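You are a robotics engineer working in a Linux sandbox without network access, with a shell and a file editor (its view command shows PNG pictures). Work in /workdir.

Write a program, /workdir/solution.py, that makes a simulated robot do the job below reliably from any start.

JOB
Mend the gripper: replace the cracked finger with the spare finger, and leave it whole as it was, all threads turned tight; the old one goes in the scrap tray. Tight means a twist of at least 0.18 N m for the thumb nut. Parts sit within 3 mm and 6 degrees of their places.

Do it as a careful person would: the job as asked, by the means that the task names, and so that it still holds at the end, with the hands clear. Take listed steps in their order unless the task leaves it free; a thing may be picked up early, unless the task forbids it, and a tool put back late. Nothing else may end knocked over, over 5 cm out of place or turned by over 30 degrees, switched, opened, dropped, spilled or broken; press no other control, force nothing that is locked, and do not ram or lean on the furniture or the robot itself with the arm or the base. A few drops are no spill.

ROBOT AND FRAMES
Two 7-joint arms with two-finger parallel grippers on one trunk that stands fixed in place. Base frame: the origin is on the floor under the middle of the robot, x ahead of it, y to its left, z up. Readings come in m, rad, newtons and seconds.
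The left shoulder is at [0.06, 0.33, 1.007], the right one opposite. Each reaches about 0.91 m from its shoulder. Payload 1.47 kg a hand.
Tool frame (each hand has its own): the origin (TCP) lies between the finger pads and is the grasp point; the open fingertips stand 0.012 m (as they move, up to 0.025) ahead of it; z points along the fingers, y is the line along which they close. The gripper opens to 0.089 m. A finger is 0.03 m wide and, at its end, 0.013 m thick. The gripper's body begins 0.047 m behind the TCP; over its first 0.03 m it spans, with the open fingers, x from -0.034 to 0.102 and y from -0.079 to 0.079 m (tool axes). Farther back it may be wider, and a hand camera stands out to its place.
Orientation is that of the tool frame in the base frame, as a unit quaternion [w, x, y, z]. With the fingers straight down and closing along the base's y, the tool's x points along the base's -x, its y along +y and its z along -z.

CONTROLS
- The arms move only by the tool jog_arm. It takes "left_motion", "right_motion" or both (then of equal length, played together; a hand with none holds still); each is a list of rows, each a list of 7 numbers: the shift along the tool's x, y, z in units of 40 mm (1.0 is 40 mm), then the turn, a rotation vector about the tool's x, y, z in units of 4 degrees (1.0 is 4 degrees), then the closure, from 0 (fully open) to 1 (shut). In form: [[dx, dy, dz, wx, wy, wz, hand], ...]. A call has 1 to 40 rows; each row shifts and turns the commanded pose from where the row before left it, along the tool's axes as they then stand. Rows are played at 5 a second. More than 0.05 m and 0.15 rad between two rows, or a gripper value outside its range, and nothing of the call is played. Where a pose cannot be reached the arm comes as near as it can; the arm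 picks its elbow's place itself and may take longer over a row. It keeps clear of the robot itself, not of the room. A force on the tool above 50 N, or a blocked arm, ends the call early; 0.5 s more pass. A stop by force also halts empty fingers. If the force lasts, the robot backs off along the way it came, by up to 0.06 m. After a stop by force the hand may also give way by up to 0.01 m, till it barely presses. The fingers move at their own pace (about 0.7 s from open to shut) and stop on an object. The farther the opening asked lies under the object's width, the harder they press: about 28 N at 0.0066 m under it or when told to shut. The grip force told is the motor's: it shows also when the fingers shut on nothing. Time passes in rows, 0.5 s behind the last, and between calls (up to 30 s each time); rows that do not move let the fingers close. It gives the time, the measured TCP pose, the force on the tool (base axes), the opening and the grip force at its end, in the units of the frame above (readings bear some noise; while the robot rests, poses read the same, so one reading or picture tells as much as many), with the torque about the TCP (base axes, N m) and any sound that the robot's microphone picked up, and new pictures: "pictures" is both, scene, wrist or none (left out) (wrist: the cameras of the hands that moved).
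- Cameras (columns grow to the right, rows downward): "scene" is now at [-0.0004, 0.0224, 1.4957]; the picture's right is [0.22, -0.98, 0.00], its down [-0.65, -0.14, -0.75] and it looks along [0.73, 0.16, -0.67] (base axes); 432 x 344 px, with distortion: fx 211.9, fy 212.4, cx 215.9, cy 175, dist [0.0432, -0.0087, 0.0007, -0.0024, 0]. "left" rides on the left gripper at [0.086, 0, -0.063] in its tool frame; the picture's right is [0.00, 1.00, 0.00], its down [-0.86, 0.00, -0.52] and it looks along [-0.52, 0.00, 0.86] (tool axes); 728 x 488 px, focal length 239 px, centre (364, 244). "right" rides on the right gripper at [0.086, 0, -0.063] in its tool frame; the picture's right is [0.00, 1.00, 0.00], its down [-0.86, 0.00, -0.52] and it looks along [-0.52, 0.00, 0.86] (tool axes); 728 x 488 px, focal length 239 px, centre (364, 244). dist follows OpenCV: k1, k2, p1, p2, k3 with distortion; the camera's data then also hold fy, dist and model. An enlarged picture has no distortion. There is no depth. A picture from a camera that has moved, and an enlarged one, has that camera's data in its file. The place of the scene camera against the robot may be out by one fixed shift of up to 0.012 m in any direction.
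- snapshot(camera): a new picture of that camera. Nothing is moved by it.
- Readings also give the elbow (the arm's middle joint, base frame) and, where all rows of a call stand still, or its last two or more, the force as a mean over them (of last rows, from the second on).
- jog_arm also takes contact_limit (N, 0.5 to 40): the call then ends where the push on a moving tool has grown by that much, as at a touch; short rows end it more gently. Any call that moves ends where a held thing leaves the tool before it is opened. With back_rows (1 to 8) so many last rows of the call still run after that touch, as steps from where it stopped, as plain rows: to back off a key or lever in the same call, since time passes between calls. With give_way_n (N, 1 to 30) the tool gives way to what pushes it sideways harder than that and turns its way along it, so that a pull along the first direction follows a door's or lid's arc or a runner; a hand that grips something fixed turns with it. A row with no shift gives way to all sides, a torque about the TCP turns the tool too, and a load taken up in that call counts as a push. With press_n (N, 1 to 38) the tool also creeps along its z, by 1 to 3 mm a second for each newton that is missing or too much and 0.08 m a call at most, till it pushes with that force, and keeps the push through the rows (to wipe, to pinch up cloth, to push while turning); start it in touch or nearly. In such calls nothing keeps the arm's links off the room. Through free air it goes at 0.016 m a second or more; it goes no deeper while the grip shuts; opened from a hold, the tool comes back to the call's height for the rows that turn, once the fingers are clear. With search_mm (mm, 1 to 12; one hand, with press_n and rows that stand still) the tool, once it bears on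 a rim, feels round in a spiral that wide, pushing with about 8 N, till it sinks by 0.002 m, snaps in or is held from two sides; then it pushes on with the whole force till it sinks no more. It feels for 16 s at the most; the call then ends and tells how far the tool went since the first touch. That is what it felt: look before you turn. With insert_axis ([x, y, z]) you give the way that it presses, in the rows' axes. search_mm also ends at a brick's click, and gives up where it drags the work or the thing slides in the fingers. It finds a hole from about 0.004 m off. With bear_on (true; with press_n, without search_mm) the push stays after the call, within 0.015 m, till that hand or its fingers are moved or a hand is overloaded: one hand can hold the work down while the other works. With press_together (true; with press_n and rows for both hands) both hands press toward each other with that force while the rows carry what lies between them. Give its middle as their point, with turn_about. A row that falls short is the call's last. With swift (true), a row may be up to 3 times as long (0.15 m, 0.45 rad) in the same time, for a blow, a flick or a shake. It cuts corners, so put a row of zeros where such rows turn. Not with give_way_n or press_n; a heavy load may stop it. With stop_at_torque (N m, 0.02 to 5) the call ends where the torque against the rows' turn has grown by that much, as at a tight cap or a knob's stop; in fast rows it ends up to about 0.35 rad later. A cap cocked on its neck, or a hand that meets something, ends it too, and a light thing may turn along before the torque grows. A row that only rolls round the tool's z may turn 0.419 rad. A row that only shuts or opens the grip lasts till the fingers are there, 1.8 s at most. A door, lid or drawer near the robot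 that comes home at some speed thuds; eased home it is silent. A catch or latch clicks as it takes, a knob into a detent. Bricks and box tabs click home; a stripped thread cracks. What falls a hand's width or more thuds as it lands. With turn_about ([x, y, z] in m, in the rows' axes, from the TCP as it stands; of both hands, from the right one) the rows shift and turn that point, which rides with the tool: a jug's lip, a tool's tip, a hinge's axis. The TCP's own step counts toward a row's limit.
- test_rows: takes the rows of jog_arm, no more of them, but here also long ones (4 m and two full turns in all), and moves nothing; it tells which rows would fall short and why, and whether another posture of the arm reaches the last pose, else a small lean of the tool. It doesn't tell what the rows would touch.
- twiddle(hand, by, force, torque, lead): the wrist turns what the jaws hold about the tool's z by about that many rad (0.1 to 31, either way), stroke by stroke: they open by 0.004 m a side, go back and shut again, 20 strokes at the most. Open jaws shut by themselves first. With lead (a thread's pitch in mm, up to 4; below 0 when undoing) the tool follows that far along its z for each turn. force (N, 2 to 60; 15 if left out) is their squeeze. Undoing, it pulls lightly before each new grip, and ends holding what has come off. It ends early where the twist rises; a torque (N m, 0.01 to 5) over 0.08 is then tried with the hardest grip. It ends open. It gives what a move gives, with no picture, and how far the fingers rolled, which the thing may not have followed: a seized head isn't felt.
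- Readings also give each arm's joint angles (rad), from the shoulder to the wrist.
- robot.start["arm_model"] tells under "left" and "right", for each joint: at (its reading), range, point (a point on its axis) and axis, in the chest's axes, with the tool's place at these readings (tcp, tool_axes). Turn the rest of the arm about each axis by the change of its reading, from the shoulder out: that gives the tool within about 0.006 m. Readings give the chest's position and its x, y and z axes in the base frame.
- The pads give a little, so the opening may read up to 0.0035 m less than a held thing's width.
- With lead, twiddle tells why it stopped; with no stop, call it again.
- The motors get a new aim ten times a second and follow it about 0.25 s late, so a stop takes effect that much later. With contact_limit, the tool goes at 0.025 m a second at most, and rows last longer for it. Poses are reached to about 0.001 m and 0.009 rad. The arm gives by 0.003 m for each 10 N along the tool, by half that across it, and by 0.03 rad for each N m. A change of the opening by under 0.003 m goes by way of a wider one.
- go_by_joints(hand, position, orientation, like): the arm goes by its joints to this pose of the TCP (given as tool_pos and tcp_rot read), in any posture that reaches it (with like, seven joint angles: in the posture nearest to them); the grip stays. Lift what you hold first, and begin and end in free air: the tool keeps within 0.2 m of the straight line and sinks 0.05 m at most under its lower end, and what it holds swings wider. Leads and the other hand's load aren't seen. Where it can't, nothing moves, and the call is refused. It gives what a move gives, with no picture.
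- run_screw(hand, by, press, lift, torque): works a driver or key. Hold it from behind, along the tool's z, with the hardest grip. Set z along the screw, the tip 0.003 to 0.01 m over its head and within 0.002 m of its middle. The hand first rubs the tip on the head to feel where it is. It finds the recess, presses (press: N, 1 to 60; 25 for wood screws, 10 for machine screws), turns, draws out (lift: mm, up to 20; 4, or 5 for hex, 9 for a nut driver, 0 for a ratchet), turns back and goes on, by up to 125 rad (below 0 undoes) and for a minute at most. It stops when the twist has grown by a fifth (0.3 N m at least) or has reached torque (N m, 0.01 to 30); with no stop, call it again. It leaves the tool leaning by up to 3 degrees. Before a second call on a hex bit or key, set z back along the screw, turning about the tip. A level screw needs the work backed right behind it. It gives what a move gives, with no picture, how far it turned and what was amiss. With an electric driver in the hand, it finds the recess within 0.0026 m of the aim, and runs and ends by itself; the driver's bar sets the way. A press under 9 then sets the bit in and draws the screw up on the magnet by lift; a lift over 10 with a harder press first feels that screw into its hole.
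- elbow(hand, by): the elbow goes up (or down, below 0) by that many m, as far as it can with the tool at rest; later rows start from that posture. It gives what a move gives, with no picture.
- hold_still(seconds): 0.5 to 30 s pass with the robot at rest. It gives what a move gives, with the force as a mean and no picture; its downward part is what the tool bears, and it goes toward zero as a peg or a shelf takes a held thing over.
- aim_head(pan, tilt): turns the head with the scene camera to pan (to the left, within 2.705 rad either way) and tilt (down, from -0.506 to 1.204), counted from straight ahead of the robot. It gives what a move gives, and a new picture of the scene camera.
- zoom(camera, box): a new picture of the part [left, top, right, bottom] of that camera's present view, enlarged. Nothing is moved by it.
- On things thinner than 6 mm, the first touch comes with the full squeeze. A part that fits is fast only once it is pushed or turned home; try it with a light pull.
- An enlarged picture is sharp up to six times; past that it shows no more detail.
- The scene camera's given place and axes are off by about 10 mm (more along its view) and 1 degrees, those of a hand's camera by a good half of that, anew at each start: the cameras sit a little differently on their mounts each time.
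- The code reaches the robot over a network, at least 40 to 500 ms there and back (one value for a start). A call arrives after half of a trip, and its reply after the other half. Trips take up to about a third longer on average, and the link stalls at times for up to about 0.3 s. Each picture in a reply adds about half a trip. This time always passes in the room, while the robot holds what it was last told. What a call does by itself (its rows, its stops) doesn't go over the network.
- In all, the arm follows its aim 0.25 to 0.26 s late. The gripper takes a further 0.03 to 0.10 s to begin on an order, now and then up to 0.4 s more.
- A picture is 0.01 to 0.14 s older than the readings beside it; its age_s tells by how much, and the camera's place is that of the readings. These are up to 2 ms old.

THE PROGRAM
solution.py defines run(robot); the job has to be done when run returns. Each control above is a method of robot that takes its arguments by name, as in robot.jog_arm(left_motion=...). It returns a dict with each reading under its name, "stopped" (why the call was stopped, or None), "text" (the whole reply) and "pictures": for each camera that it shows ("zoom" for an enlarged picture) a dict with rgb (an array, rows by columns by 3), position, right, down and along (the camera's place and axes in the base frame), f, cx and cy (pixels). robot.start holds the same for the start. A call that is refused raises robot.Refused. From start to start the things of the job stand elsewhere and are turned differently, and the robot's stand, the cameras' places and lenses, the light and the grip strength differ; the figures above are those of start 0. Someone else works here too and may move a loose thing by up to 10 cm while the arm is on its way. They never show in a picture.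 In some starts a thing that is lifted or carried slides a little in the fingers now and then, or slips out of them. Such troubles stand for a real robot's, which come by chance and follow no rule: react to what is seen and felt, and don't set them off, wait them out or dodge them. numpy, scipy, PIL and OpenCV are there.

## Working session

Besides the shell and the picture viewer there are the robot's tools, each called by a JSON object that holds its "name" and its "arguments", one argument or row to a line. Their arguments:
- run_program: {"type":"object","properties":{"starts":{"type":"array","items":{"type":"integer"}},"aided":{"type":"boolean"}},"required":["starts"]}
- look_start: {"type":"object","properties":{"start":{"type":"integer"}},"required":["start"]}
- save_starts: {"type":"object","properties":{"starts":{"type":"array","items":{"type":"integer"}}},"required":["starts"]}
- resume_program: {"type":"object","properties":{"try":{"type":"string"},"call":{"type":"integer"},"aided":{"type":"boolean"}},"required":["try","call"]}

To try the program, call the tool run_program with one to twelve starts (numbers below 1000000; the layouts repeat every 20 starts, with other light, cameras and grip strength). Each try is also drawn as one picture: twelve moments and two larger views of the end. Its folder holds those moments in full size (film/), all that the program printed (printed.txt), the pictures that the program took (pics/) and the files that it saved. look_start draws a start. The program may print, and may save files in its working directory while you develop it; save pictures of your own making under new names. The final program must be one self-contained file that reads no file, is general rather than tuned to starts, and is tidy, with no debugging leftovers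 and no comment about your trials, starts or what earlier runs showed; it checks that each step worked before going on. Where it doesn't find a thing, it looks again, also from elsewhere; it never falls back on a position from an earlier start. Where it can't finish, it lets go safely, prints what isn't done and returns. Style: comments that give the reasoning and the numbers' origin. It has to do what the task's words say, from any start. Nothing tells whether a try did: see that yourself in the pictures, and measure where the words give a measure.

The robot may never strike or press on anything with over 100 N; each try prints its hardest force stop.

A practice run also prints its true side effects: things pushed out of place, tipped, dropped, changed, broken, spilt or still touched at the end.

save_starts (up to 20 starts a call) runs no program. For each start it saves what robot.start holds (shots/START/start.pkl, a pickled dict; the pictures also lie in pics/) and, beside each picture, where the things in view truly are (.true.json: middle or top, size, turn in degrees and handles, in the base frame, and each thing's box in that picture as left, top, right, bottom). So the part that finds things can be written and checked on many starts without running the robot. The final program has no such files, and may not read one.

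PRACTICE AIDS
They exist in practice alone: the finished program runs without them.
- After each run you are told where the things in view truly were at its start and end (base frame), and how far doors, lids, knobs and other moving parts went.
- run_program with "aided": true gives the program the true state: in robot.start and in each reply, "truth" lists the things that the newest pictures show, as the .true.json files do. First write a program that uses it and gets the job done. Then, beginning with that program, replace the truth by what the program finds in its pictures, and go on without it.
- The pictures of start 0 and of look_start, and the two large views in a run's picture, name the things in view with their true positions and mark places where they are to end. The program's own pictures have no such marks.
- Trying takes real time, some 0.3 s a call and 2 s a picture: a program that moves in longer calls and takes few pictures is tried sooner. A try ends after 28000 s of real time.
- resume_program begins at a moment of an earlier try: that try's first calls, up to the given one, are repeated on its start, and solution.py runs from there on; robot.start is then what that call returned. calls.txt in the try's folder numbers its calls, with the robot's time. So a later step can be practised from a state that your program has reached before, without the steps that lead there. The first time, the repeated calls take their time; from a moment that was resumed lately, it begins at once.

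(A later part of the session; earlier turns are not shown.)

```bash
cd /workdir && ls && cat build.sh && wc -l src/* && cat src/10_geometry.py src/20_shapes.py src/30_edges.py src/35_search.py
```

```text
ba.pkl
ba.py
build.sh
core.py
devtail.py
ed.py
exp_drop.py
exp_nut.py
fing.py
fitlib.py
geom.py
lib0.py
mont.py
pics
runs
shots
solution.py
src
start0
summ.py
sweep.py
t1.py
t2.py
t3.py
t4.py
t5.py
t6.py
t7.py
t8.py
t9.py
v
vis0.py
#!/bin/sh
cd /workdir; cat src/*.py > core.py
if [ "$1" = final ]; then cp core.py solution.py; else cat core.py devtail.py > solution.py; fi
python3 -c "import solution" && wc -l core.py
   97 src/10_geometry.py
  175 src/20_shapes.py
  141 src/30_edges.py
   74 src/35_search.py
  147 src/40_arm.py
   50 src/50_terrain.py
  247 src/60_bench.py
  304 src/70_job.py
 1235 total
"""Mends the gripper on the bench: the cracked finger comes off, the spare finger goes on.

The order is the leaflet's: thumb nut off, collar off, cracked finger into the scrap tray,
spare finger over stud and dowel, collar on, thumb nut on and tight.

Things are found by sliding their known outline over a picture and are then measured by
fitting it to the edges of an enlarged one. Every part is looked at just before it is
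gripped, again in the hand before it is set down, and once more when it has been let go,
so a part that was moved, has slid or has dropped is simply found and fetched again.
Lengths are in m, angles in rad, forces in N.
"""
import functools
import itertools

import cv2
import numpy as np
from scipy import ndimage
from scipy.spatial.transform import Rotation

UP = np.array([0.0, 0.0, 1.0])


class Trouble(Exception):
    """A step could not be done; the text says why."""


class Slipped(Exception):
    """The held part has left the fingers."""


# ---------------------------------------------------------------- poses

def rot(vector):
    return cv2.Rodrigues(np.array(vector, float))[0]


def turn_between(start, end):
    """The rotation vector, in the axes start, that turns them into the axes end."""
    return Rotation.from_matrix(start.T @ end).as_rotvec()


def wrap(angle):
    return (angle + np.pi) % (2 * np.pi) - np.pi


class Pose:
    """Place p and axes R of a frame; pose(points) carries points out of that frame."""

    def __init__(self, p, R=None):
        self.p = np.array(p, float)
        self.R = np.eye(3) if R is None else np.array(R, float)

    def __call__(self, points):
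        return np.asarray(points, float) @ self.R.T + self.p

    def __matmul__(self, other):
        return Pose(self(other.p), self.R @ other.R)

    def inverse(self):
        return Pose(-self.R.T @ self.p, self.R.T)

    def shifted(self, by):
        return Pose(self.p + by, self.R)

    def nudged(self, step):
        """Shifted by step[:3] and turned by step[3:], both in the frame's own axes."""
        return self @ Pose(step[:3], rot(step[3:]))

    def apart(self, other):
        """Distance and angle to another pose."""
        return np.linalg.norm(other.p - self.p), np.linalg.norm(turn_between(self.R, other.R))

    @property
    def yaw(self):
        return float(np.arctan2(self.R[1, 0], self.R[0, 0]))

    @property
    def tilt(self):
        """The angle between z and the vertical, up or down."""
        return float(np.arccos(min(1.0, abs(self.R[2, 2]))))


def level(p, yaw=0.0):
    """The pose of a thing that lies flat."""
    return Pose(p, rot(yaw * UP))


def downward(p, yaw, lean=0.0):
    """A tool that points down, its camera's side toward yaw; lean swings the fingers to that side."""
    return Pose(p, rot(yaw * UP) @ np.diag([1.0, -1.0, -1.0]) @ rot([0, lean, 0]))


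def poses_round(pose, reach, step):
    """A grid of poses; reach and step are given for the six nudges, in the pose's own axes."""
    ticks = [np.arange(-round(r / s), round(r / s) + 1) * s for r, s in zip(reach, step)]
    turned = [pose.R @ rot(turn) for turn in itertools.product(*ticks[3:])]
    return [Pose(p, R) for p in pose(list(itertools.product(*ticks[:3]))) for R in turned]


# ---------------------------------------------------------------- shapes
# The sizes are those of the gripper on the bench and of its parts, measured in pictures.
# An outline is a list of edge samples: three numbers for the place, three for the direction.

def line(start, end, gap=0.0015):
    start, end = np.array(start, float), np.array(end, float)
    length = np.linalg.norm(end - start)
    points = np.linspace(start, end, max(2, round(length / gap)))
    return np.hstack([points, np.tile((end - start) / length, (len(points), 1))])


def circle(centre, radius, count):
    angle = np.arange(count) * 2 * np.pi / count
    cos, sin, zero = np.cos(angle), np.sin(angle), np.zeros(count)
    points = np.add(centre, radius * np.column_stack([cos, sin, zero]))
    return np.hstack([points, np.column_stack([-sin, cos, zero])])


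def oblong(centre, half_x, half_y, corner, gap):
    """The four sides of a level rectangle, without its corners."""
    sides = []
    for sign in (-1, 1):
        sides += [line((corner - half_x, sign * half_y, 0), (half_x - corner, sign * half_y, 0), gap),
                  line((sign * half_x, corner - half_y, 0), (sign * half_x, half_y - corner, 0), gap)]
    return moved(np.vstack(sides), centre)


def moved(outline, by):
    return outline + np.r_[by, 0, 0, 0]


def box(x, y, z):
    """A box from three ranges, as its lowest and its highest corner."""
    return np.sort([x, y, z]).T


def lattice(corners, gap):
    """Points that fill a box: gap apart in x and y, on three levels in z."""
    counts = np.ceil((corners[1] - corners[0]) / gap).astype(int) + 1
    ticks = [np.linspace(*corners[:, k], count) for k, count in enumerate((*counts[:2], 3))]
    return np.stack(np.meshgrid(*ticks), axis=-1).reshape(-1, 3)


class Thing:
    """A thing's form in its own frame (origin on its underside, z up) and where it was last seen.

    spots are points that show its colour, boxes the room it takes. grips are the places along
    x where it may be gripped, each with its width there. yaws are the turns that look different.
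    """

    def __init__(self, name, outline, spots, boxes, yaws, grips=()):
        self.name, self.outline, self.spots = name, outline, spots
        self.boxes, self.yaws, self.grips = boxes, yaws, grips
        self.round = len(yaws) == 1
        self.height = max(corners[1, 2] for corners in boxes)
        self.body = np.vstack([lattice(corners, 0.004) for corners in boxes])
        if self.round:
            self.body = self.body[np.hypot(*self.body[:, :2].T) <= boxes[0][1, 0] + 0.001]
        self.pose = None


def ring(name, colour, radius, height, rim):
    """Thumb nut or collar: the rim of the top face and the chamfer of the hole show well."""
    outline = np.vstack([circle((0, 0, height), rim, 56), circle((0, 0, height), 0.00415, 24)])
    spots = [(colour, point) for point in circle((0, 0, height), 0.008, 8)[:, :3]]
    return Thing(name, outline, spots, [box((-radius, radius), (-radius, radius), (0, height))], [0.0],
                 grips=[(0.0, 2 * radius)])


def finger(name, colour):
    """A finger: the origin lies under the stud's hole, the padded tip at -x.

    The first grip is close to its centre of mass, clear of the stud and of the black pads.
    """
    outline = [circle((0, 0, 0.012), 0.0043, 20), circle((-0.024, 0, 0.011), 0.00285, 16)]
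    for sign in (-1, 1):
        outline += [line((0.011, sign * 0.0099, 0.0118), (-0.083, sign * 0.0099, 0.0118), 0.003),
                    line((-0.055, sign * 0.0129, 0.011), (-0.081, sign * 0.0129, 0.011), 0.003)]
    outline += [line((x, -0.008, 0.0118), (x, 0.008, 0.0118), 0.001) for x in (0.0119, -0.0848)]
    spots = [(colour, (x, 0, 0.012)) for x in (0.008, -0.008, -0.016, -0.034, -0.05, -0.06, -0.07, -0.08)]
    boxes = [box((-0.052, 0.012), (-0.01, 0.01), (0, 0.012)), box((-0.085, -0.052), (-0.013, 0.013), (0, 0.012))]
    return Thing(name, np.vstack(outline), spots, boxes, np.radians(np.arange(0, 360, 4)),
                 grips=[(-0.029, 0.020), (-0.068, 0.026), (-0.003, 0.020)])


def tray():
    """The scrap tray: the origin lies under its middle, the long sides run along x."""
    spots = [("red", (x, y, 0.016)) for x in (-0.06, -0.02, 0.02, 0.06) for y in (-0.04, 0, 0.04)]
    boxes = [box((-0.075, 0.075), (-0.055, 0.055), (0, 0.004))]
    for sign in (-1, 1):
        boxes += [box((sign * 0.069, sign * 0.075), (-0.055, 0.055), (0, 0.028)),
                  box((-0.075, 0.075), (sign * 0.049, sign * 0.055), (0, 0.028))]
    return Thing("scrap tray", oblong((0, 0, 0.0275), 0.074, 0.054, 0.012, 0.005), spots, boxes,
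                 np.radians(np.arange(0, 180, 3)))


# The gripper to be mended is called the fixture here, to tell it from the robot's own. Its origin
# lies on the bench midway between the two studs; x points from its fingers to its body.
STUD_Y = 0.036
FINGER_SEAT, COLLAR_SEAT, NUT_SEAT = 0.048, 0.060, 0.068  # the undersides of the parts on a stud
STUD_TOP = 0.076
THREAD = 0.006  # the nut's travel from tight to free
PITCH = 0.001   # M6


def fixture(sides):
    """The fixture with its finger, collar and nut on these sides (1: left, -1: right)."""
    outline = [oblong((0.06, 0, 0.0562), 0.0101, 0.0251, 0.001, 0.002)]  # the white label
    spots = []
    boxes = [box((-0.012, 0.132), (-0.085, 0.085), (0, 0.0075)),  # plate
             box((0.013, 0.03), (-0.056, 0.056), (0, 0.042)),     # rail
             box((0.03, 0.087), (-0.06, 0.06), (0, 0.056)),       # body
             box((0.087, 0.132), (-0.028, 0.028), (0, 0.066))]    # flange
    for sign in (-1, 1):
        y = sign * STUD_Y
        outline += [circle((0.073, sign * 0.045, 0.0706), 0.005, 16),  # air fitting
                    circle((0, sign * 0.073, 0.01), 0.005, 12),        # screw
                    line((-0.008, sign * 0.085, 0.0075), (0.06, sign * 0.085, 0.0075), 0.006),
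                    line((-0.012, sign * 0.06, 0.0075), (-0.012, sign * 0.082, 0.0075), 0.004)]
        spots.append(("blue", (0.073, sign * 0.045, 0.0706)))
        boxes += [box((0.068, 0.078), (sign * 0.04, sign * 0.05), (0, 0.0706)),
                  box((-0.038, 0.03), (y - 0.0115, y + 0.0115), (0, FINGER_SEAT)),  # carrier
                  box((-0.003, 0.003), (y - 0.003, y + 0.003), (0, STUD_TOP))]
        if sign in sides:
            nut, bar = thumb_nut(), finger("", "")
            outline += [moved(nut.outline, (0, y, NUT_SEAT)),
                        moved(bar.outline[bar.outline[:, 0] < -0.018][::2], (0, y, FINGER_SEAT))]
            spots += [(colour, point + (0, y, NUT_SEAT)) for colour, point in nut.spots[::2]]
            boxes += [corners + (0, y, FINGER_SEAT) for corners in bar.boxes]
            boxes.append(box((-0.013, 0.013), (y - 0.013, y + 0.013), (COLLAR_SEAT, NUT_SEAT + nut.height)))
    return Thing("gripper", np.vstack(outline), spots, boxes, np.radians(np.arange(0, 360, 3)))


def thumb_nut():
    return ring("thumb nut", "brass", 0.013, 0.018, 0.01265)


# The robot's own hand, in its tool frame.
WIDEST = 0.0889
PALM = box((-0.04, 0.04), (-0.05, 0.05), (-0.15, -0.047))


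def tip_reach(opening):
    """How far the fingertips stand ahead of the TCP: they swing forward as they close."""
    return 0.025 - 0.0125 * np.clip((opening - 0.03) / 0.059, 0, 1) ** 2


def finger_boxes(opening):
    """The two fingers, each thin at its tip and wider at its links."""
    tip, half = tip_reach(opening), opening / 2
    return [box((-x, x), (sign * half, sign * (half + thick)), (tip - back, tip - front))
            for x, thick, front, back in ((0.016, 0.013, 0, 0.04), (0.018, 0.025, 0.037, 0.05), (0.02, 0.037, 0.047, 0.1))
            for sign in (-1, 1)]


@functools.lru_cache(maxsize=None)
def hand_body(opening):
    """Points of the fingers, the palm and the camera."""
    camera = box((0.04, 0.104), (-0.026, 0.026), (-0.09, -0.047))
    return np.vstack([lattice(corners, 0.005) for corners in finger_boxes(opening)]
                     + [lattice(corners, 0.008) for corners in (PALM, camera)])


def pad_outline():
    """Edges of the fully open fingers that the hand's camera sees."""
    edges = []
    for sign in (-1, 1):
        inner, outer = sign * 0.0444, sign * 0.05155
        edges += [line((-0.010, inner, 0.01097), (0.011, inner, 0.01097), 0.001),
                  line((-0.0141, inner, -0.022), (-0.0141, inner, 0.007), 0.001),
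                  line((0.016, outer, -0.002), (0.016, outer, 0.010), 0.0006),
                  line((0.016, sign * 0.0479, 0.01019), (0.016, sign * 0.0514, 0.01019), 0.0005)]
    return np.vstack(edges)


# ---------------------------------------------------------------- pictures

class View:
    """A picture, the pose of its camera (axes: right, down, along) and the boxes that may hide things."""

    def __init__(self, picture, camera=None, blockers=()):
        self.camera = camera or Pose(picture["position"], np.column_stack([picture[k] for k in ("right", "down", "along")]))
        self.blockers = list(blockers)
        self.rgb = np.asarray(picture["rgb"], np.float32)
        self.size = np.array(self.rgb.shape[1::-1])
        self.f, self.centre = float(picture["f"]), np.array([picture["cx"], picture["cy"]], float)
        if picture.get("dist") is not None:
            square = np.array([[self.f, 0, picture["cx"]], [0, self.f, picture["cy"]], [0, 0, 1]])
            lens = square + np.diag([0, picture.get("fy", self.f) - self.f, 0])
            self.rgb = cv2.undistort(self.rgb, lens, np.asarray(picture["dist"], float), None, square)

    def project(self, points):
        local = (np.asarray(points) - self.camera.p) @ self.camera.R
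        depth = np.where(local[..., 2:] > 0.01, local[..., 2:], 1e-6)
        return self.centre + self.f * local[..., :2] / depth

    def scale(self, point):
        """Pixels per m at this point."""
        return self.f / max(0.02, (point - self.camera.p) @ self.camera.R[:, 2])

    def sample(self, pixels, image=None):
        """The picture's values at these pixels (whose middles lie at 0.5)."""
        image = self.rgb if image is None else image
        flat = np.clip(pixels.reshape(-1, pixels.shape[-2], 2) - 0.5, -9, 9999).astype(np.float32)
        values = cv2.remap(image, flat, None, cv2.INTER_LINEAR, borderMode=cv2.BORDER_REPLICATE)
        return values.reshape(pixels.shape[:-1] + image.shape[2:])

    def shows(self, points):
        """Which points lie inside the picture and behind none of the blockers."""
        pixels = self.project(points)
        seen = np.all((pixels > 4) & (pixels < self.size - 4), axis=-1)
        for pose, boxes in self.blockers:
            eye = pose.inverse()(self.camera.p)
            ray = pose.inverse()(points) - eye
            ray = np.where(np.abs(ray) < 1e-9, 1e-9, ray)
            end = 1 - 0.008 / np.linalg.norm(ray, axis=-1)  # a box does not hide what lies on its surface
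            for low, high in boxes:
                first, second = (low - eye) / ray, (high - eye) / ray
                near, far = np.minimum(first, second).max(axis=-1), np.maximum(first, second).min(axis=-1)
                seen &= np.maximum(near, 0) > np.minimum(far, end)
        return seen

    def frame(self, points):
        """The box to enlarge so that it holds these points; past six times there is no more detail."""
        pixels = np.clip(self.project(points), 0, self.size)
        low, high = pixels.min(axis=0), pixels.max(axis=0)
        half = self.size / 2 * np.clip(((high - low) / self.size).max(), 1 / 6, 0.98)
        middle = np.clip((low + high) / 2, half, self.size - half)
        return [int(round(value)) for value in (*(middle - half), *(middle + half))]


def share_of(hits, visible, total):
    """The hits among what is visible; a thing that is over half hidden gains nothing by that."""
    return hits / np.maximum(visible, total / 2)


def edge_strength(slope):
    """Colour change per pixel, squashed to 0..1 so that faint and strong edges count alike."""
    size = np.linalg.norm(slope, axis=-1)
    return size / (size + 6.0)


def edge_normals(view, points, tangents):
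    along = view.project(points + 1e-4 * tangents) - view.project(points)
    along /= np.linalg.norm(along, axis=-1, keepdims=True) + 1e-12
    return np.stack([-along[..., 1], along[..., 0]], axis=-1)


def best_match(view, outline, poses, blur):
    """Of these poses, the one that lays the outline on the most edges; blur is their spacing in m."""
    middle = poses[len(poses) // 2]
    sigma = max(1.0, 0.6 * blur * view.scale(middle(outline[:, :3].mean(axis=0))))
    soft = cv2.GaussianBlur(view.rgb, (0, 0), sigma) * (sigma / 8)
    slopes = [cv2.Sobel(soft, -1, 1, 0), cv2.Sobel(soft, -1, 0, 1)]
    outline = outline[view.shows(middle(outline[:, :3]))]
    if len(outline) == 0:
        return middle
    outline = outline[::max(1, len(outline) // 120)]
    scores = []
    for first in range(0, len(poses), 2000):
        axes = np.array([pose.R.T for pose in poses[first:first + 2000]])
        points = outline[:, :3] @ axes + np.array([pose.p for pose in poses[first:first + 2000]])[:, None]
        pixels, normals = view.project(points), edge_normals(view, points, outline[:, 3:] @ axes)
        slope = sum(view.sample(pixels, slopes[k]) * normals[..., k:k + 1] for k in (0, 1))
        scores.append(edge_strength(slope).mean(axis=1))
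    return poses[int(np.argmax(np.concatenate(scores)))]


def fit_outline(view, outline, pose, doubt, spans=(0.0015, 0.0008, 0.0005)):
    """Draws the outline onto the nearest edges of the picture.

    doubt is how far the given pose may be off, in its three shifts and three turns (0: fixed).
    Returns the pose and the share of the visible outline that lies within 0.25 mm of an edge.
    """
    doubt = np.asarray(doubt, float)
    free = np.flatnonzero(doubt)
    step = np.zeros(6)
    share = 0.0
    for span in spans:
        now = pose.nudged(step)
        part = outline[view.shows(now(outline[:, :3]))]
        if len(part) < 0.2 * len(outline):
            return now, 0.0
        points = now(part[:, :3])
        pixels = view.project(points)
        normals = edge_normals(view, points, part[:, 3:] @ now.R.T)
        scale = view.scale(points.mean(axis=0))

        # Across each edge sample, the best peak of the colour change, nearer ones preferred.
        reach = max(2.0, span * scale)
        offsets = np.arange(-np.ceil(reach) - 3, np.ceil(reach) + 3.1, 0.5)
        profile = view.sample(pixels[:, None] + offsets[:, None] * normals[:, None])
        strength = edge_strength(2 * ndimage.gaussian_filter1d(profile, 1.8, axis=1, order=1))
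        left, mid, right = strength[:, :-2], strength[:, 1:-1], strength[:, 2:]
        nearness = np.maximum(1 - 0.6 * (offsets[1:-1] / reach) ** 2, 0) * (np.abs(offsets[1:-1]) <= reach)
        merit = np.where((mid >= left) & (mid > right), mid * nearness, 0)
        rows, peak = np.arange(len(part)), merit.argmax(axis=1)
        left, mid, right = left[rows, peak], mid[rows, peak], right[rows, peak]
        found = (merit[rows, peak] > 0) & (mid > 0.15)
        error = offsets[peak + 1] + 0.25 * (right - left) / np.maximum(2 * mid - left - right, 1e-6) * found

        # Robust least squares in the free dimensions, with the doubt as a prior.
        slopes = np.column_stack([
            ((view.project(pose.nudged(step + 1e-5 * np.eye(6)[k])(part[:, :3])) - pixels) * normals).sum(axis=1) / 1e-5
            for k in free])
        tolerance = max(0.6, 0.00025 * scale)
        change = np.zeros(len(free))
        for width in np.geomspace(reach, 0.6 * tolerance, 8):
            weights = found * mid / (1 + ((error - slopes @ change) / width) ** 2) ** 2 / tolerance ** 2
            prior = np.diag(1 / doubt[free] ** 2)
            change = np.linalg.solve((slopes.T * weights) @ slopes + prior, (slopes.T * weights) @ error - prior @ step[free])
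        step[free] += change
        share = share_of((found & (np.abs(error - slopes @ change) < tolerance)).sum(), len(part), len(outline))
    return pose.nudged(step), share


# Hue in degrees: unlike brightness it hardly changes with the light or a camera's colour cast.
HUES = {"red": (-25, 8), "orange": (9, 32), "brass": (30, 64), "blue": (195, 245)}


def has_colour(rgb, colour):
    hue, saturation, value = np.moveaxis(cv2.cvtColor(rgb / np.float32(255), cv2.COLOR_RGB2HSV), -1, 0)
    if colour == "grey":
        return (saturation < 0.4) & (value > 0.15)
    low, high = HUES[colour]
    return (saturation > 0.35) & ((hue - low) % 360 < high - low)


def colour_fit(view, spots, pose):
    """The share of these spots that show their colour."""
    points = pose([point for _, point in spots])
    rgb, seen = view.sample(view.project(points)[None]), view.shows(points)
    hits = [has_colour(rgb, colour)[0, k] for k, (colour, _) in enumerate(spots)]
    return share_of((seen & hits).sum(), seen.sum(), len(spots))


def sweep(view, thing, centre, reach, cell, yaws=None):
    """Slides the thing, lying flat, over the level square that reaches this far round centre.

    The picture is redrawn as seen from above, once for each height at which the thing has edges.
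    A pose scores by the edges that run the outline's way, times the share of spots with the right
    colour. Returns the best pose and its score, from 0 to 1.
    """
    outline = thing.outline[::max(1, len(thing.outline) // 70)]
    rim = int(np.hypot(*thing.outline[:, :2].T).max() / cell) + 2
    count = 2 * round(reach / cell) + 1
    ticks = (np.arange(count + 2 * rim) - rim - count // 2) * cell
    plane = np.stack(np.meshgrid(ticks, ticks, [0.0], indexing="ij"), axis=-1)[:, :, 0] + centre
    soft = cv2.GaussianBlur(view.rgb, (0, 0), max(0.5, 0.4 * cell * view.scale(centre)))

    @functools.lru_cache(maxsize=None)
    def layer(floor):
        points = plane + floor * 2 * cell * UP
        seen = cv2.resize(view.shows(points[::3, ::3]).astype(np.float32), plane.shape[:2])
        rgb = view.sample(view.project(points), soft)
        return rgb, cv2.Sobel(rgb, -1, 0, 1) / 8, cv2.Sobel(rgb, -1, 1, 0) / 8, seen

    @functools.lru_cache(maxsize=None)
    def edges(floor, eighth):
        _, slope_x, slope_y, seen = layer(floor)
        cos, sin = np.float32(np.cos(eighth * np.pi / 8)), np.float32(np.sin(eighth * np.pi / 8))
        across, along = edge_strength(cos * slope_y - sin * slope_x), edge_strength(cos * slope_x + sin * slope_y)
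        return cv2.blur(np.maximum(across - along, 0) * seen, (2, 2))

    @functools.lru_cache(maxsize=None)
    def colours(floor, colour):
        rgb, _, _, seen = layer(floor)
        return cv2.dilate(has_colour(rgb, colour).astype(np.float32), np.ones((3, 3))) * seen

    def shifted(maps, point, kind):
        i, j = np.round(point[:2] / cell).astype(int) + rim
        return maps(round(point[2] / (2 * cell)), kind)[i:i + count, j:j + count]

    best, best_score = level(centre), 0.0
    for yaw in thing.yaws if yaws is None else yaws:
        R = rot(yaw * UP)
        hits = sum(shifted(colours, R @ point, colour) for colour, point in thing.spots)
        visible = sum(shifted(lambda floor, _: layer(floor)[3], R @ point, None) for _, point in thing.spots)
        colour_share = share_of(hits, visible, len(thing.spots))
        if colour_share.max() <= best_score:
            continue
        eighths = np.round((np.arctan2(outline[:, 4], outline[:, 3]) + yaw) * 8 / np.pi).astype(int) % 8
        edge_share = sum(shifted(edges, R @ point, eighth) for point, eighth in zip(outline[:, :3], eighths)) / len(outline)
        scores = colour_share * edge_share
        i, j = np.unravel_index(scores.argmax(), scores.shape)
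        if scores[i, j] > best_score:
            best, best_score = level(plane[i + rim, j + rim], yaw), float(scores[i, j])
    return best, best_score
```

```bash
cd /workdir && cat src/40_arm.py src/50_terrain.py src/60_bench.py
```

```text
# ---------------------------------------------------------------- an arm

ROW_SHIFT, ROW_TURN = 0.04, np.radians(4)  # the units of a row of jog_arm
TOUCH = 6.0          # a push that counts as a touch: well over the noise of the force reading
MAX_HEADING = 2.35   # see Arm.heading; the last joint ends at 3.05 and the elbow gives way before that


class Arm:
    """One arm with its gripper and its camera."""

    def __init__(self, robot, side):
        self.robot, self.side = robot, side
        self.sign = 1 if side == "left" else -1
        self.shoulder = np.array([0.06, self.sign * 0.33, 1.007])
        self.read(robot.start)
        self.wide = View(robot.start["pictures"][side])  # kept for the lens's data
        self.mount = self.pose.inverse() @ self.wide.camera
        self.calibrated = False
        self.closure = 1 - min(1.0, self.opening / WIDEST)
        self.part = None  # what the hand holds,
        self.hold = None  # and that part's pose in the tool frame
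        self.resting = False

    def read(self, reply):
        w, x, y, z = reply[self.side + "_tcp_rot"]
        self.pose = Pose(reply[self.side + "_tool_pos"], Rotation.from_quat([x, y, z, w]).as_matrix())
        self.opening = reply[self.side + "_width"]
        self.wrist = self.sign * reply[self.side + "_joint angles"][6]
        return reply

    def bearing(self, point):
        x, y, _ = point - self.shoulder
        return np.arctan2(y, x)

    def heading(self, pose):
        """Where the camera's side points, counted from straight away from the shoulder.

        With the tool pointing down this is nearly the angle of the last joint.
        """
        return wrap(pose.yaw - self.bearing(pose.p))

    def slack(self, pose):
        """How much farther the arm could stretch at this pose; below 0 it is out of reach.

        From the arm's model: the wrist lies 0.247 behind the TCP and 0.076 off the tool's axis,
        at most 0.649 from the shoulder. Close under the shoulder the arm is in its own way.
        """
        x, y, z = pose.inverse()(self.shoulder)
        stretch = np.hypot(np.hypot(x, y) - 0.076, z + 0.247)
        return min(0.649 - stretch, stretch - 0.15)

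    def strain(self, pose):
        """A cost that keeps planned poses off the arm's limits; infinite beyond them."""
        slack, heading = self.slack(pose), abs(self.heading(pose))
        if slack < 0.002 or heading > MAX_HEADING:
            return np.inf
        return 40 * max(0.0, 0.02 - slack) + 0.05 * heading ** 2

    def way_to(self, goal):
        """Poses along the straight line to goal, rolling the way that keeps the last joint in its range."""
        start = self.pose
        heading = self.wrist + wrap(self.heading(start) - self.wrist)
        roll = self.heading(goal) - heading + wrap(self.bearing(goal.p) - self.bearing(start.p))
        rest = turn_between(rot(roll * UP) @ start.R, goal.R)
        count = 1 + int(max(start.apart(goal)[0] / 0.02, abs(roll) / 0.12, np.linalg.norm(rest) / 0.08))
        return [Pose(start.p + share * (goal.p - start.p), rot(share * roll * UP) @ start.R @ rot(share * rest))
                for share in np.linspace(0, 1, count + 1)]

    def move(self, *goals, step=0.025, **limits):
        """Goes through these poses, step far in each row. Tells whether nothing stopped it."""
        rows, now = [], self.pose
        for goal in goals:
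            distance, angle = now.apart(goal)
            count = 1 + int(max(distance / step, angle / 0.14))
            shift, turn = (goal.p - now.p) / count, turn_between(now.R, goal.R) / count
            rows += [[*(now.R @ rot(k * turn)).T @ shift / ROW_SHIFT, *turn / ROW_TURN, self.closure] for k in range(count)]
            now = goal
        self.resting = False
        return all(self.play(rows[first:first + 40], **limits) for first in range(0, len(rows), 40))

    def play(self, rows, **limits):
        rows = np.array(rows, float).tolist()
        reply = self.read(self.robot.jog_arm(**{self.side + "_motion": rows}, pictures="none", **limits))
        if self.part and reply["stopped"]:
            self.read(self.robot.hold_still(seconds=0.5))  # empty fingers need a moment to shut
        if self.part and self.opening < 0.007:  # less than any side of any part
            self.part = None
            raise Slipped
        return not reply["stopped"]

    def feel(self, *goals):
        """Goes slowly and ends at a touch. At 2 mm a row the late stop adds less than 10 N."""
        return self.move(*goals, step=0.002, contact_limit=TOUCH)

    def lower(self, goal):
        """Feels its way over the goal and down to it."""
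        return self.feel(Pose([*goal.p[:2], self.pose.p[2]], goal.R), goal)

    def is_over(self, goal, distance, angle):
        return np.linalg.norm((goal.p - self.pose.p)[:2]) < distance and self.pose.apart(goal)[1] < angle

    def raised(self, by):
        return self.pose.shifted(by * UP)

    def set_fingers(self, opening):
        """Opens the fingers, or with 0 shuts them with their full force."""
        self.part = None
        self.closure = 1 - opening / WIDEST
        self.play([[0] * 6 + [self.closure]] * 2)

    def twiddle(self, by, torque):
        """Turns what lies between the fingers along its thread and ends open; above 0 tightens."""
        self.part = None
        lead = float(np.copysign(1000 * PITCH, by))
        reply = self.read(self.robot.twiddle(hand=self.side, by=float(by), lead=lead, torque=torque))
        self.closure = 1 - min(1.0, self.opening / WIDEST)
        return reply

    def look(self, points=None, blockers=()):
        """A picture from the hand's camera: all of it, or enlarged on these points."""
        self.wide.camera = self.pose @ self.mount
        if points is None:
            picture = self.robot.snapshot(camera=self.side)["pictures"][self.side]
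        else:
            picture = self.robot.zoom(camera=self.side, box=self.wide.frame(points))["pictures"]["zoom"]
        return View(picture, self.wide.camera, [(self.pose, [PALM, *finger_boxes(self.opening)]), *blockers])

    def calibrate(self):
        """The camera sits some mm off its given place; the open fingers in its picture tell by how much."""
        if self.calibrated:
            return
        if self.opening < WIDEST - 0.001:
            self.set_fingers(WIDEST)
        outline = pad_outline()
        view = self.look(self.pose(padded(outline[:, :3], 0.013)))
        view.blockers = []
        guess = best_match(view, outline, poses_round(self.pose, [0.013] * 3 + [0] * 3, [0.001] * 6), 0.001)
        fingers, share = fit_outline(view, outline, guess, [0.005] * 3 + [0.006] * 3, (0.002, 0.001, 0.0006, 0.0005))
        if share > 0.75:
            self.mount, self.calibrated = fingers.inverse() @ view.camera, True


def padded(points, by):
    """The points, each shifted this far both ways along each axis."""
    return (points[:, None] + by * np.vstack([np.eye(3), -np.eye(3)])).reshape(-1, 3)


# ---------------------------------------------------------------- what is in the way

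class Terrain:
    """The heights of all that stands on the bench: a map in the fixture's frame, with cells of 1 mm."""

    MIDDLE = np.array([400, 700])

    def __init__(self, frame, things):
        self.to_frame = frame.inverse()
        x, y = ((np.arange(2 * half) - half) / 1000 for half in self.MIDDLE)
        # The leaflet stands behind the fixture, 0.15 or more from the studs, and leans back.
        self.heights = np.outer(np.clip((x - 0.15) / 0.3, 0, 0.3), np.abs(y) < 0.25).astype(np.float32)
        solids = [self.to_frame(thing.pose(list(itertools.product(*corners.T))))
                  for thing in things for corners in thing.boxes]
        for corners in sorted(solids, key=lambda corners: corners[:, 2].max()):
            cv2.fillConvexPoly(self.heights, cv2.convexHull(self.cells(corners)[:, ::-1].copy()), corners[:, 2].max())
        self.widened = {}

    def cells(self, local):
        return np.clip(np.round(1000 * local[:, :2]) + self.MIDDLE, 0, 2 * self.MIDDLE - 1).astype(np.int32)

    def depth(self, points, margin):
        """How far the points must rise to be above all that lies within margin of them sideways."""
        if margin not in self.widened:
            size = 2 * round(1000 * margin) + 1
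            self.widened[margin] = cv2.dilate(self.heights, np.ones((size, size)))
        local = self.to_frame(points)
        return float((self.widened[margin][tuple(self.cells(local).T)] - local[:, 2]).max())

    def crowding(self, points, margins=(0.001, 0.004, 0.01)):
        """A cost for how close the points come to anything; infinite within the least margin.

        The 0.003 allows for the error of measured heights.
        """
        costs = [cost for margin, cost in zip(margins, (np.inf, 0.8, 0.25)) if self.depth(points, margin) > 0.003]
        return max(costs, default=0.0)


def cheapest(options, extra_cost):
    """The best of these (cost, option) pairs and its cost, with the dearer extra_cost reckoned only as needed."""
    best, best_cost = None, np.inf
    for cost, option in sorted(options, key=lambda pair: pair[0]):
        if cost >= best_cost:
            break
        cost += extra_cost(option)
        if cost < best_cost:
            best, best_cost = option, cost
    return best, best_cost


# ---------------------------------------------------------------- looking round the bench

BENCH_HEIGHT = 0.74  # a first guess only: the fixture, once measured, gives the true one
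GOOD_FIT = 0.6       # share of an outline on edges: a true fit has about 0.9, a chance one under 0.4


class Bench:
    """Knows where the things lie, looks for them, and moves the hands among them."""

    def __init__(self, robot):
        self.robot = robot
        self.arms = [Arm(robot, "left"), Arm(robot, "right")]
        self.fixture = fixture(sides=(-1, 1))
        self.tray = tray()
        self.nut = thumb_nut()
        self.collar = ring("collar", "grey", 0.0115, 0.008, 0.011)
        self.old = finger("cracked finger", "grey")
        self.spare = finger("spare finger", "orange")
        self.side = None  # of the cracked finger: 1 is the fixture's left, -1 its right
        self.sightings = 1  # of the fixture, so far

    @property
    def stud(self):
        """The pose on the bench under the cracked finger's stud."""
        return self.fixture.pose @ Pose((0, self.side * STUD_Y, 0))

    def things(self, but=None):
        for arm in self.arms:
            if arm.part:
                arm.part.pose = arm.pose @ arm.hold
        everything = (self.fixture, self.tray, self.nut, self.collar, self.old, self.spare)
        return [thing for thing in everything if thing.pose and thing is not but]

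    def terrain(self, but=None):
        return Terrain(self.fixture.pose, self.things(but))

    def blockers(self, but=None):
        return [(thing.pose, thing.boxes) for thing in self.things(but)]

    def nearest_arm(self, point):
        return min(self.arms, key=lambda arm: np.linalg.norm(point - arm.shoulder))

    def seat(self, part):
        """The part's pose on the stud; for the nut, where it rests on the thread's first turn."""
        height = {self.nut: NUT_SEAT + THREAD, self.collar: COLLAR_SEAT}.get(part, FINGER_SEAT)
        return self.stud.shifted(height * UP)

    def on_stud(self, pose):
        return np.linalg.norm((pose.p - self.stud.p)[:2]) < 0.004 and pose.p[2] - self.stud.p[2] > 0.04

    def floor_under(self, point):
        """The height of the bench, or of the tray's or the fixture's plate where that lies under the point."""
        for thing in (self.tray, self.fixture):
            low, high = thing.boxes[0]
            x, y, _ = thing.pose.inverse()(point)
            if low[0] < x < high[0] and low[1] < y < high[1]:
                return self.stud.p[2] + high[2]
        return self.stud.p[2]

    # -- moving

    def rest(self, arm):
        """Takes a hand out of the way: high, and a little outside its shoulder."""
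        if not arm.resting:
            goal = downward(arm.shoulder + (0.32, arm.sign * 0.06, 0.04), arm.sign * 0.2)
            if self.fixture.pose:
                self.fly(arm, goal)
            else:
                arm.move(*arm.way_to(goal)[1:])
            arm.resting = True

    def fly(self, arm, goal):
        """Goes to goal, or as low over it as is safe. It keeps low, so what may slip has not far to fall."""
        terrain = self.terrain(but=arm.part)
        body = hand_body(round(arm.opening, 3))
        if arm.part:
            body = np.vstack([body, arm.hold(arm.part.body)])
        way = arm.way_to(goal)
        # 0.008 over all that is known, and over the height of the tray anywhere: someone may have moved it.
        floor = self.fixture.pose.p[2] + self.tray.height
        safe = [pose.p[2] + 0.008 + max(terrain.depth(pose(body), 0.012), floor - pose(body)[:, 2].min()) for pose in way]
        safe = ndimage.maximum_filter1d(safe, 3)
        safe = np.minimum(np.maximum.accumulate(safe), np.maximum.accumulate(safe[::-1])[::-1])
        way = [pose.shifted(max(0.0, height - pose.p[2]) * UP) for pose, height in zip(way, safe)]
        if goal is arm.pose and way[0].p[2] < goal.p[2] + 0.004:  # asked only to get clear, and it is
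            return
        if not arm.move(*way):
            arm.feel(arm.raised(0.02))
            raise Trouble(f"the {arm.side} arm was stopped on its way")

    def go(self, arm, goal, opening=None):
        """Flies one hand to goal, with the other out of the way and, if asked, the fingers set."""
        for other in self.arms:
            if other is not arm:
                self.rest(other)
        if opening and abs(arm.opening - opening) > 0.003:
            self.fly(arm, arm.pose)
            arm.set_fingers(opening)
        self.fly(arm, goal)

    def overlook(self, arm, point):
        """Brings the hand's camera about 0.24 over a point, leaning out if that is beyond the arm."""
        bearing, terrain = arm.bearing(point), self.terrain(but=arm.part)
        poses = [(back + lean, downward(level(point, bearing)((-back, 0, 0.17)), bearing, 0.1 + lean))
                 for back in np.arange(0, 0.4, 0.04) for lean in (back, 2 * back)]
        pose, _ = cheapest(poses, lambda pose: arm.strain(pose) + terrain.crowding(pose(hand_body(WIDEST)), (0.02,)))
        if pose:
            self.go(arm, pose)
            if not arm.part and not arm.calibrated:
                arm.calibrate()

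    # -- measuring

    def measure(self, arm, thing, guesses, doubt, spacing=0.001):
        """Fits the thing in an enlarged picture, starting from the best guess. None if it is not there."""
        points = guesses[len(guesses) // 2](thing.outline[:, :3])
        margin = np.ptp([guess.p for guess in guesses], axis=0).max() / 2 + 0.004
        view = arm.look(padded(points, margin), self.blockers(None if thing is self.fixture else thing))
        guess = best_match(view, thing.outline, guesses, spacing)
        doubt = np.multiply(doubt, [1] * 5 + [not thing.round])
        pose, share = fit_outline(view, thing.outline, guess, doubt, (1.5 * spacing, 0.0008, 0.0005))
        right_colour = thing is self.fixture or colour_fit(view, thing.spots, pose) >= 0.5
        return pose if share > GOOD_FIT and right_colour else None

    def sight(self, arm, thing, guess):
        """Measures a thing that is thought to lie within a few mm of guess. Tells whether it does."""
        turn = 0 if thing.round else 0.09
        if self.on_stud(guess):  # there it can only sit higher, tip and swivel
            guesses = poses_round(level(guess.p, guess.yaw), (0.002, 0.002, 0.006, 0, 1.7 * turn, turn), (0.001,) * 3 + (0.03,) * 3)
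            pose = self.measure(arm, thing, guesses, (0.001, 0.001, 0.003, 0.03, 0.05, 0.05))
        else:
            flat = level([*guess.p[:2], self.floor_under(guess(thing.body.mean(axis=0)))], guess.yaw)
            guesses = poses_round(flat, (0.007, 0.007, 0, 0, 0, turn), (0.001,) * 3 + (0.015,) * 3)
            pose = self.measure(arm, thing, guesses, (0.005, 0.005, 0.001, 0.004, 0.004, 0.05))
        if pose:
            thing.pose = pose
        return pose is not None

    def inspect(self, arm):
        """Measures how the held part sits. Between the pads it can slide in x and z and pivot about y."""
        pose = arm.pose @ arm.hold
        pivot = Pose(arm.pose((0, 0, tip_reach(arm.opening) - 0.005)), pose.R)
        offset = pivot.inverse() @ pose
        for reach in (1, 2):
            guesses = poses_round(pivot, reach * np.array([0.005, 0, 0.005, 0, 0.25, 0]), (0.001, 1, 0.001, 1, 0.05, 1))
            found = self.measure(arm, arm.part, [guess @ offset for guess in guesses], (0.005, 0.0003, 0.005, 0.005, 0.2, 0.005))
            if found:
                arm.hold = arm.pose.inverse() @ found
                return True
        return False

    def align(self, arm):
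        """Corrects the hand's place by the fixture in its picture: the reading is only good to a mm."""
        guesses = poses_round(self.fixture.pose, [0.003] * 3 + [0] * 3, [0.001] * 6)
        seen = self.measure(arm, self.fixture, guesses, [0.002] * 3 + [0.004] * 3)
        if seen:
            top = self.stud((0, 0, STUD_TOP))
            error = seen(self.fixture.pose.inverse()(top)) - top
            self.sightings += 1  # the fixture's place is the mean of all sightings
            self.fixture.pose = self.fixture.pose.shifted(error / self.sightings)
            arm.pose = arm.pose.shifted(error / self.sightings - error)

    # -- finding

    def find_fixture(self):
        """Finds the fixture from the head, then measures it with the nearer hand."""
        picture = self.robot.start["pictures"]["scene"]
        for pan in (None, 0.0, 0.7, -0.7):
            if pan is not None:
                for arm in self.arms:
                    self.rest(arm)
                picture = self.robot.aim_head(pan=pan, tilt=0.8)["pictures"]["scene"]
            if self.spot_fixture(View(picture)) and self.measure_fixture():
                return
        raise Trouble("the gripper to be mended was not found")

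    def spot_fixture(self, view):
        """The head's picture gives the fixture to about 0.04; its fingers face the robot."""
        bearing = np.arctan2(view.camera.R[1, 2], view.camera.R[0, 2])
        middle = level((0, 0, BENCH_HEIGHT), bearing)((0.65, 0, 0))
        yaws = bearing + np.radians(np.arange(-75, 76, 3))
        rough, _ = sweep(view, self.fixture, middle, 0.5, 0.003, yaws)
        box = view.frame(padded(rough(self.fixture.outline[:, :3]), 0.12))
        near = View(self.robot.zoom(camera="scene", box=box)["pictures"]["zoom"])
        pose, score = sweep(near, self.fixture, rough.p, 0.08, 0.002, yaws)
        self.fixture.pose = pose if score > 0.2 else None
        return score > 0.2

    def measure_fixture(self):
        rough = self.fixture.pose
        arm = self.nearest_arm(rough.p)
        self.overlook(arm, rough((-0.02, 0, 0)))
        guess, _ = sweep(arm.look(), self.fixture, rough.p, 0.07, 0.0015, rough.yaw + np.radians(np.arange(-12, 13, 2)))
        self.fixture.pose = guess
        guesses = poses_round(guess, (0.004, 0.004, 0.008, 0, 0, 0.03), (0.001, 0.001, 0.002, 1, 1, 0.015))
        pose = self.measure(arm, self.fixture, guesses, (0.005, 0.005, 0.005, 0.004, 0.004, 0.05))
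        if pose is None:
            self.fixture.pose = None
            return False
        top = pose((0, 0, STUD_TOP))
        self.fixture.pose = level(top - STUD_TOP * UP, pose.yaw)

        # The sound finger is orange like the spare; the cracked one has faded to grey.
        view = arm.look()
        spots = [spot for spot in self.spare.spots if spot[1][0] < -0.02]
        orange = {side: colour_fit(view, spots, pose @ Pose((0, side * STUD_Y, FINGER_SEAT))) for side in (-1, 1)}
        sound = max(orange, key=orange.get)
        if orange[sound] - orange[-sound] < 0.4:
            raise Trouble("it cannot be seen which finger is the cracked one")
        frame, self.fixture = self.fixture.pose, fixture(sides=(sound,))
        self.fixture.pose = frame
        self.side = -sound
        self.old.pose, self.collar.pose = self.seat(self.old), self.seat(self.collar)
        self.nut.pose = self.stud.shifted(NUT_SEAT * UP)
        return True

    def spot(self, arm, thing, middle, reach):
        """Looks for a loose thing this far round a point, from where the hand is."""
        view = arm.look(blockers=self.blockers(thing))
        guess, score = sweep(view, thing, np.array([*middle[:2], self.stud.p[2]]), reach, 0.0015)
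        if thing is not self.tray:
            return score > 0.1 and self.sight(arm, thing, guess)
        if score > 0.25:  # for the tray the sweep's 2 or 3 mm will do
            thing.pose = guess
        return score > 0.25

    def review(self, arm):
        """Looks again at the loose things near the hand: one may have been moved to where it is to go."""
        for thing in self.things(but=self.fixture):
            if thing is not arm.part and not self.on_stud(thing.pose) and np.linalg.norm(thing.pose.p - arm.pose.p) < 0.2:
                self.spot(arm, thing, thing.pose.p, 0.12)

    def find(self, thing, arm):
        """Looks for a loose thing from where the hand is, from over its last place, then along the bench."""
        places = [thing.pose.p] if thing.pose else []
        places += [self.fixture.pose((-0.02, y, 0)) for y in (0, -0.2, 0.2, -0.4, 0.4)]
        if self.spot(arm, thing, arm.pose.p, 0.25):
            return
        for place in places:
            place = np.array([*place[:2], self.fixture.pose.p[2]])
            looker = arm if arm.part else self.nearest_arm(place)
            self.overlook(looker, place)
            if self.spot(looker, thing, place, 0.25):
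                return
        raise Trouble(f"the {thing.name} was not found")
```

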